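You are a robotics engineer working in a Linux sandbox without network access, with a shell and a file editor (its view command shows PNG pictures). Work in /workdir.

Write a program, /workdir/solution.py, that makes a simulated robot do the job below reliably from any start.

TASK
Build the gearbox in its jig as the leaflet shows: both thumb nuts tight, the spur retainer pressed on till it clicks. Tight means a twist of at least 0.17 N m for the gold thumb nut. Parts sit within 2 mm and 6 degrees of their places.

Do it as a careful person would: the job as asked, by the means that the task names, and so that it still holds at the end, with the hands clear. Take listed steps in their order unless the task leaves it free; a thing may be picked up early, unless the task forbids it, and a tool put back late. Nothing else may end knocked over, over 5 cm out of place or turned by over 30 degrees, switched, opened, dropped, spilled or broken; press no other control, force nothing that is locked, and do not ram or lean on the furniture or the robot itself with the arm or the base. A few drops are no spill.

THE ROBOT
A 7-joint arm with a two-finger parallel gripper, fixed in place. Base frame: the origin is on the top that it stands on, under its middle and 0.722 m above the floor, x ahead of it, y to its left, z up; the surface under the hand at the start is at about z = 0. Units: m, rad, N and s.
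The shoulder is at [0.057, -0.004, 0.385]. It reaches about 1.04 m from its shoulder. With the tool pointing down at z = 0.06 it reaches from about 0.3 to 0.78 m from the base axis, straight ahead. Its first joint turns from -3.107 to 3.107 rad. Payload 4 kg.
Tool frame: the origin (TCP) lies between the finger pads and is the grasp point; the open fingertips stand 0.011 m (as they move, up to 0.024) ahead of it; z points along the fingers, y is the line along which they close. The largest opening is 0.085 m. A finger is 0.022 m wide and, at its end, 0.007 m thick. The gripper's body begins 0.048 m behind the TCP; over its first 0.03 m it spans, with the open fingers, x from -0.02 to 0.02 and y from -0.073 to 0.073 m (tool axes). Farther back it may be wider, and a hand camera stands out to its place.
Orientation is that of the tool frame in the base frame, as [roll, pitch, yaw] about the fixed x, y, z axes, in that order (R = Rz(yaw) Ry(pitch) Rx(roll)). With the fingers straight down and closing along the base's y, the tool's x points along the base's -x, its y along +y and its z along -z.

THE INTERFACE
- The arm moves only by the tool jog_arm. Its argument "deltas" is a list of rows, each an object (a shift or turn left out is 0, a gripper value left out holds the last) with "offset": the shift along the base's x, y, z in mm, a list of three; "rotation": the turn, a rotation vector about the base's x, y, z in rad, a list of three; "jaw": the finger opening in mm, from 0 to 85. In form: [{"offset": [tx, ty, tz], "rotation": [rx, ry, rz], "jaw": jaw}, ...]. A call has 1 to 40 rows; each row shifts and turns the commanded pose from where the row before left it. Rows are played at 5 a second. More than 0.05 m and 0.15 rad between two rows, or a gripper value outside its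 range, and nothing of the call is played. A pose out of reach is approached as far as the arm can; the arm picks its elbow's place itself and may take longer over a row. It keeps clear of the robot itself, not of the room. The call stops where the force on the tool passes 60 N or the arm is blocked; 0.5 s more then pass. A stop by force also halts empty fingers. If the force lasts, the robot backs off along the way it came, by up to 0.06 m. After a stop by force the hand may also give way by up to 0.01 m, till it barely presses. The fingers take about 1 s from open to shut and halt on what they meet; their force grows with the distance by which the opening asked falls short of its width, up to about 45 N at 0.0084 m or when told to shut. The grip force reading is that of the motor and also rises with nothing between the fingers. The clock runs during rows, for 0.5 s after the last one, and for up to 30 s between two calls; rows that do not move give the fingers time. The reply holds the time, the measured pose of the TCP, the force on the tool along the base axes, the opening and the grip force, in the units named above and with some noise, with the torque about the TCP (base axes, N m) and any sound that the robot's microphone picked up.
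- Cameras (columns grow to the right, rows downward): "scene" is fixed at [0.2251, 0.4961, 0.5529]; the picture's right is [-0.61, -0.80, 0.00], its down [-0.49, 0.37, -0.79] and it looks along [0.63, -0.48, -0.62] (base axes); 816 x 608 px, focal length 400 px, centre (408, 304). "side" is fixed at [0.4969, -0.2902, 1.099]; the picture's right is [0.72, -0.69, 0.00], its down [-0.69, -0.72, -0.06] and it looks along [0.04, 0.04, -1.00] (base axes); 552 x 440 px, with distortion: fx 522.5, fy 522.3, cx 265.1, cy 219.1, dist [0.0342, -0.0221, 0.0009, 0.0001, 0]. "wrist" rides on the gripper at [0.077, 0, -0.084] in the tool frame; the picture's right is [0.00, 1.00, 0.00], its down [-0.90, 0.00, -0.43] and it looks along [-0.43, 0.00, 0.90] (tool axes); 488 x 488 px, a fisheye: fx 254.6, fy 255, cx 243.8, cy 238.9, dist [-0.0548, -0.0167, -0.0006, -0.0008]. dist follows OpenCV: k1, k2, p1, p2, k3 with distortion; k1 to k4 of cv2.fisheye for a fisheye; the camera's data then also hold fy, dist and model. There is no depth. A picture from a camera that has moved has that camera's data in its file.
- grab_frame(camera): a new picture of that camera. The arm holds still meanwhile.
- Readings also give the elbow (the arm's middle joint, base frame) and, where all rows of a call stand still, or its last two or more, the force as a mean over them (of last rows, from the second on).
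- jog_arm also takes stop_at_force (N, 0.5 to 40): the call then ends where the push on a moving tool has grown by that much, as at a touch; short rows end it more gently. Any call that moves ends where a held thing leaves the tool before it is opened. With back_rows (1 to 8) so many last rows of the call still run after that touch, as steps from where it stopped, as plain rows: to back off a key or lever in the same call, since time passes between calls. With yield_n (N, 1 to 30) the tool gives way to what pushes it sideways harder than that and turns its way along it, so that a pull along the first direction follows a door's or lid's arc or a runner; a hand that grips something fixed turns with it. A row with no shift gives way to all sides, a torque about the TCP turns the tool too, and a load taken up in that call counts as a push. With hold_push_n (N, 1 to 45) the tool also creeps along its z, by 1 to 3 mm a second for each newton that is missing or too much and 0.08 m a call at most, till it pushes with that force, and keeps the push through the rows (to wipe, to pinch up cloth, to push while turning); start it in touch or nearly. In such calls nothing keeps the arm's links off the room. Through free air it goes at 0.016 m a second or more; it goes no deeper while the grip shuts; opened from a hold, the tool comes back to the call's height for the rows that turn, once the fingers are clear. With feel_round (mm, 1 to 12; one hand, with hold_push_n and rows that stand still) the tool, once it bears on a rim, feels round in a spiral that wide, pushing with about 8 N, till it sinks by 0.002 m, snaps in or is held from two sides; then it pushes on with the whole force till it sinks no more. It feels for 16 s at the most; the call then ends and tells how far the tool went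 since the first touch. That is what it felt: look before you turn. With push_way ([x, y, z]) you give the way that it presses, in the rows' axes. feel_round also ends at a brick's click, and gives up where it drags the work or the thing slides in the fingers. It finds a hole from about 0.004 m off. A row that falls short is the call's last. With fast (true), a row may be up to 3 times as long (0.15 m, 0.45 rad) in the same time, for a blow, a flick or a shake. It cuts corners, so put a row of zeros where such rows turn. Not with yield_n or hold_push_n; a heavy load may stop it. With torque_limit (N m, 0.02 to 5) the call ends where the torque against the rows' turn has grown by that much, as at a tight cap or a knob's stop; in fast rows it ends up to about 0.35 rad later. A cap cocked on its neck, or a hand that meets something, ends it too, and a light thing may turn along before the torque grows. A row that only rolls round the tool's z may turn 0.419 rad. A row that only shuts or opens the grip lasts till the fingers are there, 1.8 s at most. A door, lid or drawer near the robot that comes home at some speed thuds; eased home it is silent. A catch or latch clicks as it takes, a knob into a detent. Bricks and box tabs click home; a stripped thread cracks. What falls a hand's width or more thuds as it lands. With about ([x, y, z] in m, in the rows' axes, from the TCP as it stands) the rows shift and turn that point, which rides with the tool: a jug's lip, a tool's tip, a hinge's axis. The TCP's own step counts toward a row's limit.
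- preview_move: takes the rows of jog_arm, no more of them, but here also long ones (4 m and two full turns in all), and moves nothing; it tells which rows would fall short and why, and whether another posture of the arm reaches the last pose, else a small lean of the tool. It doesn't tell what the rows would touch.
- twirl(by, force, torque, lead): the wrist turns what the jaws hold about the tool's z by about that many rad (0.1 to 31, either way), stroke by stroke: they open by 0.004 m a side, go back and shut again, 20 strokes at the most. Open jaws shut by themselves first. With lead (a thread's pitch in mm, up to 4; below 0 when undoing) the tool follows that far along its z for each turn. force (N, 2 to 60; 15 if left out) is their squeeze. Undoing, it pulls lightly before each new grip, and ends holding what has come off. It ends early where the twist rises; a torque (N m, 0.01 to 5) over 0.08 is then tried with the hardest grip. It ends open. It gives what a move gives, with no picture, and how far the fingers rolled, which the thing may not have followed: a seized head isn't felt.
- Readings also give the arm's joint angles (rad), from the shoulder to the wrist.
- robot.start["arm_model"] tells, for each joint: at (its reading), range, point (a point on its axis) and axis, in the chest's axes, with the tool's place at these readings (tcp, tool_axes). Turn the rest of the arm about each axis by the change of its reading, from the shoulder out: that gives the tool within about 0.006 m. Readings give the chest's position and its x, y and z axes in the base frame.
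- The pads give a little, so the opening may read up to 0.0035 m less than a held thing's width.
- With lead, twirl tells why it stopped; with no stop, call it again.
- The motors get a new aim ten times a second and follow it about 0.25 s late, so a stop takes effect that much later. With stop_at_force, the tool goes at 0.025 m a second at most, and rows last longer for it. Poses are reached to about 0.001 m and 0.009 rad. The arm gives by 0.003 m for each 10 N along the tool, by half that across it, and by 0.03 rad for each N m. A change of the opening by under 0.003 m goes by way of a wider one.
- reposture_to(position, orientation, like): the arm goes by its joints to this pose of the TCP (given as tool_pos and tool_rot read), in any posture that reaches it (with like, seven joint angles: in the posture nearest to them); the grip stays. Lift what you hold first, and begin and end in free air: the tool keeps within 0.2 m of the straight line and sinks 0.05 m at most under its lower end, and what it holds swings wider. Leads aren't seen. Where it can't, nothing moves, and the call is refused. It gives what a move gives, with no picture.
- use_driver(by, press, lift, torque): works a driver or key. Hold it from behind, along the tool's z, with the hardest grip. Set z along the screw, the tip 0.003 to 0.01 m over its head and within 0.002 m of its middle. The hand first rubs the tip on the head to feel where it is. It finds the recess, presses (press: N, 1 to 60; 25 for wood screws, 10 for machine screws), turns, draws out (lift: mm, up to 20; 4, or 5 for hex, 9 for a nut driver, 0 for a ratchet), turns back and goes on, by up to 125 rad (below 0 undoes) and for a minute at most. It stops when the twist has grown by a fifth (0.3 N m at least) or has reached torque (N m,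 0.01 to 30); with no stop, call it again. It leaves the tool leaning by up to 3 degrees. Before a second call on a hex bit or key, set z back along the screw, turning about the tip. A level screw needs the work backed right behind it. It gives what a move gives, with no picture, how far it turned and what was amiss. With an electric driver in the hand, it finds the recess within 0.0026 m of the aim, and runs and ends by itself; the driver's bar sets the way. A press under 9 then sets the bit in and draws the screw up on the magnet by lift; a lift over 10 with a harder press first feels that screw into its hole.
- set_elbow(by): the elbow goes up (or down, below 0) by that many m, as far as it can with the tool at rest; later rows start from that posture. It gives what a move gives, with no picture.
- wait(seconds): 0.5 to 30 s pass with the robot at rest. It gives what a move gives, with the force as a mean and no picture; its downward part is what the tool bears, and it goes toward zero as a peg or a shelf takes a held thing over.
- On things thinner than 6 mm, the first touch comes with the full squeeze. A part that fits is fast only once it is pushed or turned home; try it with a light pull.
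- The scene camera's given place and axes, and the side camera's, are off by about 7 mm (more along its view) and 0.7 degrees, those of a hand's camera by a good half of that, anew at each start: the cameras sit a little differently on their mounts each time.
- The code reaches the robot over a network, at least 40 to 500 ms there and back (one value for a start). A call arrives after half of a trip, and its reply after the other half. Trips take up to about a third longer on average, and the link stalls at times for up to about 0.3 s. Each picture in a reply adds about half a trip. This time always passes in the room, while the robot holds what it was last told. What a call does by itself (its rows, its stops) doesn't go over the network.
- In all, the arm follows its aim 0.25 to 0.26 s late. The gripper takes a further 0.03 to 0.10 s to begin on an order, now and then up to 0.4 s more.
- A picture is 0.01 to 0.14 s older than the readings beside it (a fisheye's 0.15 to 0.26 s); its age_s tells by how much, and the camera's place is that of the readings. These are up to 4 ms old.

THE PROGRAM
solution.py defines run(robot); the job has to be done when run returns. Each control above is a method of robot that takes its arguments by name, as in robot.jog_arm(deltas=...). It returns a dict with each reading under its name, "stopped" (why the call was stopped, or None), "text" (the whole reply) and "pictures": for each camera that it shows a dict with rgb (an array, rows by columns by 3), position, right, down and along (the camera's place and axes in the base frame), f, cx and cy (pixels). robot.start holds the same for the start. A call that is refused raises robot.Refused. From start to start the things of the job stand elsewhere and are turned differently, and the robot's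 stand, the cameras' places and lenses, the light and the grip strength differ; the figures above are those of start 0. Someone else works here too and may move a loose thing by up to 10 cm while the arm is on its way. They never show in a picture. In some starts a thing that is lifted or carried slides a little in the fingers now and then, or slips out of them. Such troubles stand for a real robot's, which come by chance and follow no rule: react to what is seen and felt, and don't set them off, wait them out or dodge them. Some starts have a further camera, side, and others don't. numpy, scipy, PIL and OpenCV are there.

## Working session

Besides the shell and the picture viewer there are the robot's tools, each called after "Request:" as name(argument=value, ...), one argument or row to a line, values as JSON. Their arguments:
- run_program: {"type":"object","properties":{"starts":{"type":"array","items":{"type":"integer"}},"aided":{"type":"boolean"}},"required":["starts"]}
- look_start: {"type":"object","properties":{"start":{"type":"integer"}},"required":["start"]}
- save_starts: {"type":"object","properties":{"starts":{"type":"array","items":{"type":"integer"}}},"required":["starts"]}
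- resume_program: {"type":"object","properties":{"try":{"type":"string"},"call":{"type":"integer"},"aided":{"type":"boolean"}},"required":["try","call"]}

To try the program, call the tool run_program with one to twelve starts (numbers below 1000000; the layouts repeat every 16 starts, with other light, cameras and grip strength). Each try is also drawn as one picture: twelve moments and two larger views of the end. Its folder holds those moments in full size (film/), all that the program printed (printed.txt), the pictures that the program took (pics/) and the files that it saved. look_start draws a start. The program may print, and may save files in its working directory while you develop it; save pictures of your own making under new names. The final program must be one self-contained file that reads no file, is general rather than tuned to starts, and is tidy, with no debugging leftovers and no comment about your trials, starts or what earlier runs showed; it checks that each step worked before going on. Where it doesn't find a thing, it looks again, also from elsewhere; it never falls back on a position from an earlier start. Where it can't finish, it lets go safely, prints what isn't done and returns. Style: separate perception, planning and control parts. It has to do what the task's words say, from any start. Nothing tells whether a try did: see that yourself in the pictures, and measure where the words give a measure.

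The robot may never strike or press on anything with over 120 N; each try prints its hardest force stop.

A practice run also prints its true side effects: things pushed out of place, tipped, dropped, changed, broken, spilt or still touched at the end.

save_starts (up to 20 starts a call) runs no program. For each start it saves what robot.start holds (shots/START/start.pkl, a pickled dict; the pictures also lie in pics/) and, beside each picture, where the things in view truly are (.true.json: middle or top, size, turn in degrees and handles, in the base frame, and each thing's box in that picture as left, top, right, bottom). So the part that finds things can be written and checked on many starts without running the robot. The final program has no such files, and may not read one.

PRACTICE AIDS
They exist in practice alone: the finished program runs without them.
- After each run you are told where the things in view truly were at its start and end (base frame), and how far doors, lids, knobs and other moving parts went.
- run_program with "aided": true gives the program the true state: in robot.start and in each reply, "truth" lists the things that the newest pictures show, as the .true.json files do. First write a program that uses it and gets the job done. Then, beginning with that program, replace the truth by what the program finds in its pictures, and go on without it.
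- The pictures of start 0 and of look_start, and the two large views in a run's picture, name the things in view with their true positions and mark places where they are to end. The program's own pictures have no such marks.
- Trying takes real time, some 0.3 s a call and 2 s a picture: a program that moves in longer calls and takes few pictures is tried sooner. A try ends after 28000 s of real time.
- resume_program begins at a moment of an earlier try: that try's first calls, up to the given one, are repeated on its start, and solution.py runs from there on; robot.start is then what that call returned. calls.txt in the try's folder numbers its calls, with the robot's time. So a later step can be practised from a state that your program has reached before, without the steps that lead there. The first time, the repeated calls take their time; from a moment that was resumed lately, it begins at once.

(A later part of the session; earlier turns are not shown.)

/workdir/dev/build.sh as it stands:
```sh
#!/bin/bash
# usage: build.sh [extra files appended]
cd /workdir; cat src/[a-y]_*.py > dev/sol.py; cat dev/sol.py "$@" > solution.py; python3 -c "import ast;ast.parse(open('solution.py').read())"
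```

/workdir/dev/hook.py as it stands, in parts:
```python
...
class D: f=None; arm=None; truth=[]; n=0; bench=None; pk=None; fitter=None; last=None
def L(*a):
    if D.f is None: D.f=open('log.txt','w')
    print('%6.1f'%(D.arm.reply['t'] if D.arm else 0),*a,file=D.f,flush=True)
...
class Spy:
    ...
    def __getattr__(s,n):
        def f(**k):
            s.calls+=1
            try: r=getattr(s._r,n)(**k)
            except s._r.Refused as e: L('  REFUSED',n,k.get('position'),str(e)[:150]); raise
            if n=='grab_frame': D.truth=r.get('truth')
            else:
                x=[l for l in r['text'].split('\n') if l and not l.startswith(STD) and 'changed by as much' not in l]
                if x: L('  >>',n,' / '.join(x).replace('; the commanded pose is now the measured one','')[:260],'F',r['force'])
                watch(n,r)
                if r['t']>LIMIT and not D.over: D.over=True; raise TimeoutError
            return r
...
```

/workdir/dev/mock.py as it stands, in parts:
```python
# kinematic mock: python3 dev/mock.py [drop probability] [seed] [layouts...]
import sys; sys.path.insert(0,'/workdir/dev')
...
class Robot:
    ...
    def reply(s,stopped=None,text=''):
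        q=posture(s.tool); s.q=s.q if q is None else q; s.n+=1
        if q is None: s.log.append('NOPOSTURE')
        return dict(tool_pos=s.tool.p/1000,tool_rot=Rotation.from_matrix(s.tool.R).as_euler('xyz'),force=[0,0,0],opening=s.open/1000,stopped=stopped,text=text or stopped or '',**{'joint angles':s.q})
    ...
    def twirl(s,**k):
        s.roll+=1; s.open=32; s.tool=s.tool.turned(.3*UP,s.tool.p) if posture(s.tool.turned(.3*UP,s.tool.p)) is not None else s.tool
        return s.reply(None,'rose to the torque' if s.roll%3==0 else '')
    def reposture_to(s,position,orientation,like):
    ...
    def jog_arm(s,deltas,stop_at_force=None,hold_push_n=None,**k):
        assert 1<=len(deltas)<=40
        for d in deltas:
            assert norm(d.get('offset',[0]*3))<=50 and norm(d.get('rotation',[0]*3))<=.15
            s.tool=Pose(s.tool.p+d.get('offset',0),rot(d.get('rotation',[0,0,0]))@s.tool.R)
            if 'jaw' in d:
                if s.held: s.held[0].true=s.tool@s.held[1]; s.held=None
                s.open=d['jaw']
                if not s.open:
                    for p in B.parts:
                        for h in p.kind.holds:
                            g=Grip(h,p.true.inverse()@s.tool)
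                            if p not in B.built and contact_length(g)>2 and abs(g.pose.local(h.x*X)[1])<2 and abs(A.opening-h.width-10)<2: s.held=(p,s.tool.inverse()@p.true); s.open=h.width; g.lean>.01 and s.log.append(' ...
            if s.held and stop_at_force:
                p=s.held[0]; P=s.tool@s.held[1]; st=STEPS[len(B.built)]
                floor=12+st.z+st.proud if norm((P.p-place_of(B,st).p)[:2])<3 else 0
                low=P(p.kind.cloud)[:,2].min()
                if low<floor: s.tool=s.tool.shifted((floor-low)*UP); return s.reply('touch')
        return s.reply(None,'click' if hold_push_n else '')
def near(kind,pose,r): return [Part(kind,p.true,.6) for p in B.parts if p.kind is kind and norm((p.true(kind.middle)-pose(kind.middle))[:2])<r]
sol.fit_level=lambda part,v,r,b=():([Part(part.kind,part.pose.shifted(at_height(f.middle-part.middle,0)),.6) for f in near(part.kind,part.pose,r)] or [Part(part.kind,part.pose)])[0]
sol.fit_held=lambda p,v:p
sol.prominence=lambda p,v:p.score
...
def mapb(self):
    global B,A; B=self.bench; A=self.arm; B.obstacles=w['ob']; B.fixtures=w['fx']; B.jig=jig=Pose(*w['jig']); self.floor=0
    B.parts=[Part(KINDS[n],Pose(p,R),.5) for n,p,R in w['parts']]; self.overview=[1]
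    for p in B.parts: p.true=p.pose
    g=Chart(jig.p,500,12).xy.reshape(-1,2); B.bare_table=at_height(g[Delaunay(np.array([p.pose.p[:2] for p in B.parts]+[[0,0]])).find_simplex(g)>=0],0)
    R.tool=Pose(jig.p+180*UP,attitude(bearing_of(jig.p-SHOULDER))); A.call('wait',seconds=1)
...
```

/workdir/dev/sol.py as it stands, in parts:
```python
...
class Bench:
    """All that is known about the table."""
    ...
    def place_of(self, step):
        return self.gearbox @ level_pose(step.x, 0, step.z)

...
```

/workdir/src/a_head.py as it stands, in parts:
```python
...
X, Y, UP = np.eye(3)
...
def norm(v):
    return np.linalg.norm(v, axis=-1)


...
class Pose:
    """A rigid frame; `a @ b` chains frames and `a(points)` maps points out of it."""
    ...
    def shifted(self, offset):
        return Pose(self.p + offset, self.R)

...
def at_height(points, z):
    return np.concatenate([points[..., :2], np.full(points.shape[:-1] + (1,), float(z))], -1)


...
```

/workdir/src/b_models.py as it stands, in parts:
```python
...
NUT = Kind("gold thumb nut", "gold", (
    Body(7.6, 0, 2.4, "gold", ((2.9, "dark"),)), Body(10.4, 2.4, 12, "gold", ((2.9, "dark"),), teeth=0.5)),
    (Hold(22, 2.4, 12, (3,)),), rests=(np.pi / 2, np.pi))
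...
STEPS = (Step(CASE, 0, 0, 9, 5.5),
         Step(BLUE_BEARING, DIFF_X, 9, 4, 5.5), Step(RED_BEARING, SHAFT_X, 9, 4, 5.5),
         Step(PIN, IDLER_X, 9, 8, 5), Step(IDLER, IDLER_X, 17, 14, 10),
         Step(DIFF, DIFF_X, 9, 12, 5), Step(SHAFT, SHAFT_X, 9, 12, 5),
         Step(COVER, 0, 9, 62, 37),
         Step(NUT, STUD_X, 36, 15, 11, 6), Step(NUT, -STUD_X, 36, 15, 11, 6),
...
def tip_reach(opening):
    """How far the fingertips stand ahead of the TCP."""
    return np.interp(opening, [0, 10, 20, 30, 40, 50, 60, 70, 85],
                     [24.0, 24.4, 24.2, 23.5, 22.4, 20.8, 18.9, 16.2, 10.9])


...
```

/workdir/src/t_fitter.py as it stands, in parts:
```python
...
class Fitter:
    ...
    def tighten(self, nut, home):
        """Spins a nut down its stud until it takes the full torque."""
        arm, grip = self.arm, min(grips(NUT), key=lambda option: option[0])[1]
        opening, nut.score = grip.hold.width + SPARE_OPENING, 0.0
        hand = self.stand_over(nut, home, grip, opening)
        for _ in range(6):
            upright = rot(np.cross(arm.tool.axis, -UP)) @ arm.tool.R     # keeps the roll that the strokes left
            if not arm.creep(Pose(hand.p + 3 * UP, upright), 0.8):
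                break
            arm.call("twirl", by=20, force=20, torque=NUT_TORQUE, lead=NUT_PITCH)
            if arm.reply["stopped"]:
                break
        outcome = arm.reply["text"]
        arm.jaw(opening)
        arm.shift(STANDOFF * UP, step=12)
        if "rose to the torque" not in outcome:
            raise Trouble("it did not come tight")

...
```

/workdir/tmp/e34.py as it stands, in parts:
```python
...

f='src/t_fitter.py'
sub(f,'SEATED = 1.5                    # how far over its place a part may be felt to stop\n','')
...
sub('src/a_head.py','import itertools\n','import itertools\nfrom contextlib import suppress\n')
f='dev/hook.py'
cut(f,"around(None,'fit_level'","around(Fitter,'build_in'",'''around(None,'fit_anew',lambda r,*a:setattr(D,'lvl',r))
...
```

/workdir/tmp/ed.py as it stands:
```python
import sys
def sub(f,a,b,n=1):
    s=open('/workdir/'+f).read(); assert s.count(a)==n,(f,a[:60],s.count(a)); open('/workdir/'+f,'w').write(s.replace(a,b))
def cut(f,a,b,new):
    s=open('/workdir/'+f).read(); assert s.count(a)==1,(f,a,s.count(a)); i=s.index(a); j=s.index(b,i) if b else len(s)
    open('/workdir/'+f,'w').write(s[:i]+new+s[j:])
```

```bash
cd /workdir; ls runs | tail -20; ls runs/014_start1; grep -h "twirl" runs/014_start*/log.txt | cut -c1-330 | head -30; grep -n twirl runs/014_start1/calls.txt | head; grep -rn "stopped" runs/009*/printed.txt | head
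```

```text
011_start5
011_start6
011_start7
011_start9
012_start12
012_start4
012_start8
013_start8
014_start0
014_start1
014_start10
014_start11
014_start13
014_start14
014_start2
014_start3
014_start5
014_start6
014_start7
014_start9
calls.txt
film
film.png
log.txt
pics
printed.txt
shots.pkl
solution.py
 637.3   >> twirl fingers rolled: 16.057 / strokes: 6 F [1.0, 0.2, 0.4]
 706.2   >> twirl fingers rolled: 0.0 / strokes: 0 / stopped: the grip shut on nothing F [-1.3, -1.1, 0.5]
 639.8   >> twirl fingers rolled: 14.661 / strokes: 6 F [-0.7, -0.3, -0.9]
 707.8   >> twirl fingers rolled: 14.661 / strokes: 6 F [0.3, 0.6, -0.6]
 774.3   >> twirl fingers rolled: 8.604 / strokes: 7 / stopped: the twist at the wrist rose to the torque asked for F [-0.2, 0.2, -0.1]
 883.9   >> twirl fingers rolled: 16.598 / strokes: 6 F [-0.2, -0.6, 0.5]
 953.8   >> twirl fingers rolled: 0.0 / strokes: 3 / stopped: the arm has no room for the strokes F [0.2, -0.6, -0.4]
 978.6   >> twirl fingers rolled: 0.0 / strokes: 3 / stopped: the arm has no room for the strokes F [-0.2, 0.0, 0.2]
1003.8   >> twirl fingers rolled: 0.0 / strokes: 3 / stopped: the arm has no room for the strokes F [-0.3, -0.8, 0.4]
1028.8   >> twirl fingers rolled: 0.0 / strokes: 3 / stopped: the arm has no room for the strokes F [-0.5, 0.0, 1.3]
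1076.6   >> twirl fingers rolled: 14.137 / strokes: 6 F [-0.6, -0.9, -0.7]
1142.5   >> twirl fingers rolled: 7.173 / strokes: 5 / stopped: the twist at the wrist rose to the torque asked for F [-0.7, 0.0, -0.3]
 903.6   >> twirl fingers rolled: 14.486 / strokes: 6 F [-0.4, 0.1, 0.0]
 967.6   >> twirl fingers rolled: 14.486 / strokes: 6 F [0.1, 0.6, -0.5]
1032.6   >> twirl fingers rolled: 9.32 / strokes: 6 / stopped: the twist at the wrist rose to the torque asked for F [-0.7, 0.2, -0.2]
1178.7   >> twirl fingers rolled: 14.486 / strokes: 6 F [0.9, 0.4, -0.9]
1244.3   >> twirl fingers rolled: 14.486 / strokes: 6 F [0.2, -0.5, -0.3]
1308.9   >> twirl fingers rolled: 9.32 / strokes: 6 / stopped: the twist at the wrist rose to the torque asked for F [0.2, 0.6, 0.1]
 693.3   >> twirl fingers rolled: 15.01 / strokes: 6 F [0.3, -1.4, -0.3]
 766.0   >> twirl fingers rolled: 15.01 / strokes: 6 F [-0.5, 0.0, 0.0]
 837.1   >> twirl fingers rolled: 7.767 / strokes: 5 / stopped: the twist at the wrist rose to the torque asked for F [-0.6, -0.5, -0.4]
 932.2   >> twirl fingers rolled: 14.661 / strokes: 6 F [0.0, -0.9, 0.8]
1001.7   >> twirl fingers rolled: 14.661 / strokes: 6 F [-0.2, -0.4, 0.3]
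1070.7   >> twirl fingers rolled: 8.604 / strokes: 6 / stopped: the twist at the wrist rose to the torque asked for F [-1.4, -1.5, 0.5]
 688.5   >> twirl fingers rolled: 16.057 / strokes: 6 F [-0.1, -0.1, 0.1]
 757.0   >> twirl fingers rolled: 0.0 / strokes: 0 / stopped: the grip shut on nothing F [-0.8, -2.1, 0.0]
 727.9   >> twirl fingers rolled: 14.835 / strokes: 6 F [0.0, -1.1, 0.4]
 796.9   >> twirl fingers rolled: 14.835 / strokes: 6 F [-0.6, 0.4, -0.1]
 864.5   >> twirl fingers rolled: 8.762 / strokes: 7 / stopped: the twist at the wrist rose to the torque asked for F [0.2, 0.3, -0.4]
 985.2   >> twirl fingers rolled: 15.01 / strokes: 6 F [0.4, 0.2, 0.3]
394:394 700.2 s twirl
398:398 768.1 s twirl
401:401 832.4 s twirl
440:440 948.9 s twirl
445:445 973.9 s twirl
451:451 999.1 s twirl
457:457 1024.0 s twirl
463:463 1049.8 s twirl
479:479 1136.3 s twirl
483:483 1183.4 s twirl
5:  >> 37.9 ['the tool went since the first touch: [-0.0087, -0.0003, -0.0063]', 'stopped in row 10: it sank and bears again, or is held from two sides; the commanded pose is now the measured one']
13:  >> 87.1 ['the tool went since the first touch: [0.0, 0.0018, -0.0012]', 'stopped in row 10: it sank and bears again, or is held from two sides; the commanded pose is now the measured one']
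56:  >> 490.1 ['fingers rolled: 6.51', 'strokes: 5', 'stopped: the twist at the wrist rose to the torque asked for']
70:  >> 701.1 ['fingers rolled: 6.301', 'strokes: 5', 'stopped: the twist at the wrist rose to the torque asked for']
76:  >> 721.4 ['stopped in row 3: the held thing left the tool; the commanded pose is now the measured one']
85:  >> 772.2 ['stopped in row 3: the held thing left the tool; the commanded pose is now the measured one']
```

```bash
cd /workdir/tmp; cat > e35.py <<'EOF'
from ed import *
sub('src/t_fitter.py','''            if arm.reply["stopped"]:
                break
        outcome''','''            if "stopped" in arm.reply["text"]:
                break
        outcome''')
m='dev/mock.py'
sub(m,"return s.reply(None,'rose to the torque' if s.roll%3==0 else '')","""n=min((p for p in B.parts if p.kind is NUT),key=lambda p:norm(p.true.p-s.tool.p)); n.true=Pose(at_height(n.true.p,max(48,n.true.p[2]-2)),n.true.R)
        return s.reply(None,'stopped: rose to the torque' if s.roll%3==0 else '')""")
sub(m,"place_of(B,st)","B.place_of(st)")
sub(m,"        return s.reply(None,'click' if hold_push_n else '')","""            elif stop_at_force and s.open<16:
                p=min((p for p in B.parts if p not in B.built),key=lambda p:norm(p.true.p-s.tool.p)); st=STEPS[len(B.built)]; tip=s.tool(tip_reach(s.open)*UP)
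                floor=12+st.z+p.kind.height
                if st.proud and tip[2]<floor: s.tool=s.tool.shifted((floor-tip[2])*UP); p.true=Pose(at_height(p.true.p,12+st.z),p.true.R); return s.reply('touch')
        return s.reply(None,'click' if hold_push_n else '')""")
sub(m,"sol.fit_held=lambda p,v:p","""sol.fit_held=lambda p,v,*a:p
sol.fit_anew=sol.fit_level
def fg(s,n,v):
    for part,step in zip(s.built,STEPS): part.pose=s.place_of(step)
    return True
Bench.fit_gearbox=fg
Bench.fit_place=lambda s,st,v:s.place_of(st)""")
sub(m,"B.jig=jig=Pose","B.gearbox=B.jig=jig=Pose")
sub('dev/hook.py',"""if x: L('  >>',n,' / '.join(x).replace('; the commanded pose is now the measured one','')[:260],'F',r['force'])""",
"""if x: L('  >>',n,' / '.join(x).replace('; the commanded pose is now the measured one','')[:260],'F',r['force'],*(['q7 %.2f->%.2f'%(D.arm.joints[6],r['joint angles'][6]),'moved',np.array(r['tool_pos'])*1000-D.arm.tool.p,r['stopped']] if n=='twirl' else []))""")
EOF
python3 e35.py; cd ..; dev/build.sh dev/hook.py; (python3 dev/mock.py 0 0 0 1 2 3 4 5 6 7 > tmp/m1.txt 2>&1 &  python3 dev/mock.py 0 0 8 9 10 11 12 13 14 15 > tmp/m2.txt 2>&1; wait); cat tmp/m1.txt tmp/m2.txt | cut -c1-600
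```

```text
0 16s 404 calls differential gear lean10/10 w12 | top shaft lean20/20 w8 | gold thumb nut lean55/55 w22 | yellow spur gear lean10/10 w53 | !! The gearbox is built.
1 13s 377 calls differential gear lean10/10 w12 | small red bearing lean10/10 w22 | yellow spur gear lean20/20 w53 | spur retainer lean40/40 w16 | !! The gearbox is built.
2 12s 419 calls differential gear lean30/30 w12 | top shaft lean10/10 w8 | gold thumb nut lean10/10 w22 | slipper plate lean50/50 w38 | !! The gearbox is built.
3 10s 400 calls idler gear lean10/10 w31 | top shaft lean30/30 w8 | yellow spur gear lean20/20 w53 | !! The gearbox is built.
5 9s 396 calls differential gear lean10/10 w12 | gold thumb nut lean20/20 w22 | slipper plate lean40/40 w38 | yellow spur gear lean20/20 w53 | !! The gearbox is built.
6 7s 389 calls idler pin lean30/30 w8 | idler gear lean20/20 w31 | differential gear lean30/30 w12 | gearbox cover lean10/10 w59 | slipper plate lean10/10 w38 | !! The gearbox is built.
7 8s 383 calls top shaft lean10/10 w8 | gearbox cover lean10/10 w59 | yellow spur gear lean20/20 w53 | !! The gearbox is built.
9 23s 428 calls idler pin lean10/10 w8 | idler gear lean30/30 w31 | differential gear lean10/10 w12 | top shaft lean90/20 w8 | top shaft lean40/59 w8 | gold thumb nut lean30/30 w22 | large blue bearing lean20/20 w28 | slipper plate lean20/20 w38 | yellow spur gear lean10/10 w53 | !! The gearbox is built.
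10 10s 395 calls idler gear lean10/10 w31 | differential gear lean10/10 w12 | gold thumb nut lean10/10 w22 | !! The gearbox is built.
11 11s 421 calls idler pin lean30/30 w8 | idler gear lean40/40 w31 | differential gear lean20/11 w12 | gold thumb nut lean20/20 w22 | slipper plate lean40/40 w38 | yellow spur gear lean20/20 w53 | !! The gearbox is built.
13 10s 397 calls idler gear lean10/10 w31 | differential gear lean20/20 w12 | gold thumb nut lean20/20 w22 | !! The gearbox is built.
14 9s 380 calls differential gear lean20/20 w12 | slipper plate lean40/40 w38 | yellow spur gear lean10/10 w53 | !! The gearbox is built.
```

```bash
cd /workdir; dev/build.sh dev/hook.py; grep -n "LIMIT=" solution.py; grep -n '"stopped" in' solution.py; (python3 dev/mock.py 0.08 1 0 1 2 3 5 > tmp/m1.txt 2>&1 &  python3 dev/mock.py 0.08 2 6 7 9 10 11 > tmp/m2.txt 2>&1; wait); cat tmp/m1.txt tmp/m2.txt | cut -c1-900
```

```text
2033:LIMIT=1900; D.over=False; D.rel=None
1939:            if "stopped" in arm.reply["text"]:
0 22s 509 calls differential gear lean10/10 w12 | top shaft lean20/20 w8 | DROP top shaft t99 [ 251. -108.] | top shaft lean100/10 w8 | top shaft lean40/59 w8 | gold thumb nut lean55/55 w22 | DROP small red bearing t90 [-296.  -85.] | small red bearing lean65/25 w22 | yellow spur gear lean10/10 w53 | !! The gearbox is built.
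1 23s 556 calls differential gear lean10/10 w12 | DROP top shaft t99 [-66.  32.] | top shaft lean40/62 w8 | small red bearing lean10/10 w22 | DROP small red bearing t90 [-178.  -37.] | small red bearing lean115/25 w22 | small red bearing lean180/0 w22 | small red bearing lean180/0 w22 | DROP small red bearing t90 [-129. -118.] | small red bearing lean80/14 w22 | small red bearing lean60/30 w22 | DROP small red bearing t0 [ -94. -202.] | yellow spur gear lean20/20 w53 | spur retainer lean40/40 w16 | !! The gearbox is built.
2 33s 654 calls DROP idler pin t90 [71. 72.] | idler pin lean100/10 w8 | idler pin lean30/60 w8 | DROP idler gear t90 [103. -85.] | idler gear lean150/60 w31 | idler gear lean180/0 w31 | idler gear lean180/0 w31 | idler gear lean180/0 w31 | idler gear lean180/0 w31 | DROP idler gear t0 [-165. -132.] | differential gear lean30/30 w12 | top shaft lean10/10 w8 | DROP gearbox cover t0 [-173.   52.] | gold thumb nut lean10/10 w22 | DROP large blue bearing t0 [-38. -43.] | slipper plate lean50/50 w38 | !! The gearbox is built.
3 32s 700 calls DROP small red bearing t90 [-84.  81.] | small red bearing lean115/25 w22 | DROP small red bearing t90 [  -7. -164.] | small red bearing lean65/25 w22 | DROP idler pin t90 [-6. 68.] | idler pin lean100/10 w8 | idler pin lean125/35 w8 | DROP idler pin t0 [-175.   50.] | DROP idler pin t0 [-11.  39.] | idler gear lean10/10 w31 | top shaft lean30/30 w8 | DROP large blue bearing t90 [-142. -116.] | large blue bearing lean125/35 w28 | large blue bearing lean180/0 w28 | large blue bearing lean180/0 w28 | large blue bearing lean180/0 w28 | large blue bearing lean180/0 w28 | large blue bearing lean180/0 w28 | large blue bearing lean180/0 w28 | large blue bearing lean180/0 w28 | large blue bearing lean180/0 w28 | large blue bearing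 lean180/0 w28 | large blue bearing lean180/0 w28 | large blue bearing lean180/0 w28 | large blue bearing lean180/0 w28 | large blue bearing lean180/0 w
5 81s 113 calls DROP idler pin t90 [-63. -61.] | !! idler pin: there is no room to take hold of it | !! idler pin: there is no room to take hold of it | !! idler pin: there is no room to take hold of it | !! idler pin: there is no room to take hold of it | !! idler pin: there is no room to take hold of it | !! idler pin: there is no room to take hold of it | !! idler pin: there is no room to take hold of it | !! Stopped because the idler pin could not be built in. Not built in: idler pin, idler gear, differential gear, top shaft, gearbox cover, gold thumb nut, gold thumb nut, large blue bearing, small red bearing, slipper plate, yellow spur gear, spur retainer.
6 10s 355 calls idler pin lean30/30 w8 | idler gear lean20/20 w31 | DROP idler gear t90 [165.  30.] | idler gear lean130/40 w31 | idler gear lean180/0 w31 | idler gear lean180/0 w31 | idler gear lean180/0 w31 | idler gear lean180/0 w31 | idler gear lean180/0 w31 | idler gear lean180/0 w31 | idler gear lean180/0 w31 | idler gear lean180/0 w31 | idler gear lean180/0 w31 | idler gear lean180/0 w31 | idler gear lean180/0 w31 | idler gear lean180/0 w31 | idler gear lean180/0 w31 | !! Stopped because the idler gear could not be built in. Not built in: idler gear, differential gear, top shaft, gearbox cover, gold thumb nut, gold thumb nut, large blue bearing, small red bearing, slipper plate, yellow spur gear, spur retainer.
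7 11s 409 calls top shaft lean10/10 w8 | gearbox cover lean10/10 w59 | DROP slipper plate t0 [168. -55.] | yellow spur gear lean20/20 w53 | !! The gearbox is built.
9 31s 357 calls idler pin lean10/10 w8 | idler gear lean30/30 w31 | differential gear lean10/10 w12 | top shaft lean90/20 w8 | DROP top shaft t99 [-175.  -75.] | top shaft lean55/44 w8 | DROP top shaft t0 [-207.  -14.] | DROP gearbox cover t0 [-230.   87.] | gold thumb nut lean30/30 w22 | DROP gold thumb nut t180 [-10. -78.] | !! gold thumb nut: there is no room to take hold of it | !! gold thumb nut: there is no room to take hold of it | !! gold thumb nut: there is no room to take hold of it | !! gold thumb nut: there is no room to take hold of it | !! gold thumb nut: there is no room to take hold of it | !! gold thumb nut: there is no room to take hold of it | !! gold thumb nut: there is no room to take hold of it | !! Stopped because the gold thumb nut could not be built in. Not built in: gold thumb nut, large blue bearing, small red bearing, slipper plate, yellow spur gear, spur reta
10 17s 446 calls DROP small red bearing t0 [-47. -39.] | idler gear lean10/10 w31 | differential gear lean10/10 w12 | DROP gearbox cover t0 [  30. -110.] | gearbox cover lean10/10 w59 | gold thumb nut lean10/10 w22 | !! The gearbox is built.
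11 12s 443 calls idler pin lean30/30 w8 | idler gear lean40/40 w31 | differential gear lean20/11 w12 | gold thumb nut lean20/20 w22 | DROP small red bearing t0 [-184. -166.] | slipper plate lean40/40 w38 | yellow spur gear lean20/20 w53 | !! The gearbox is built.
```

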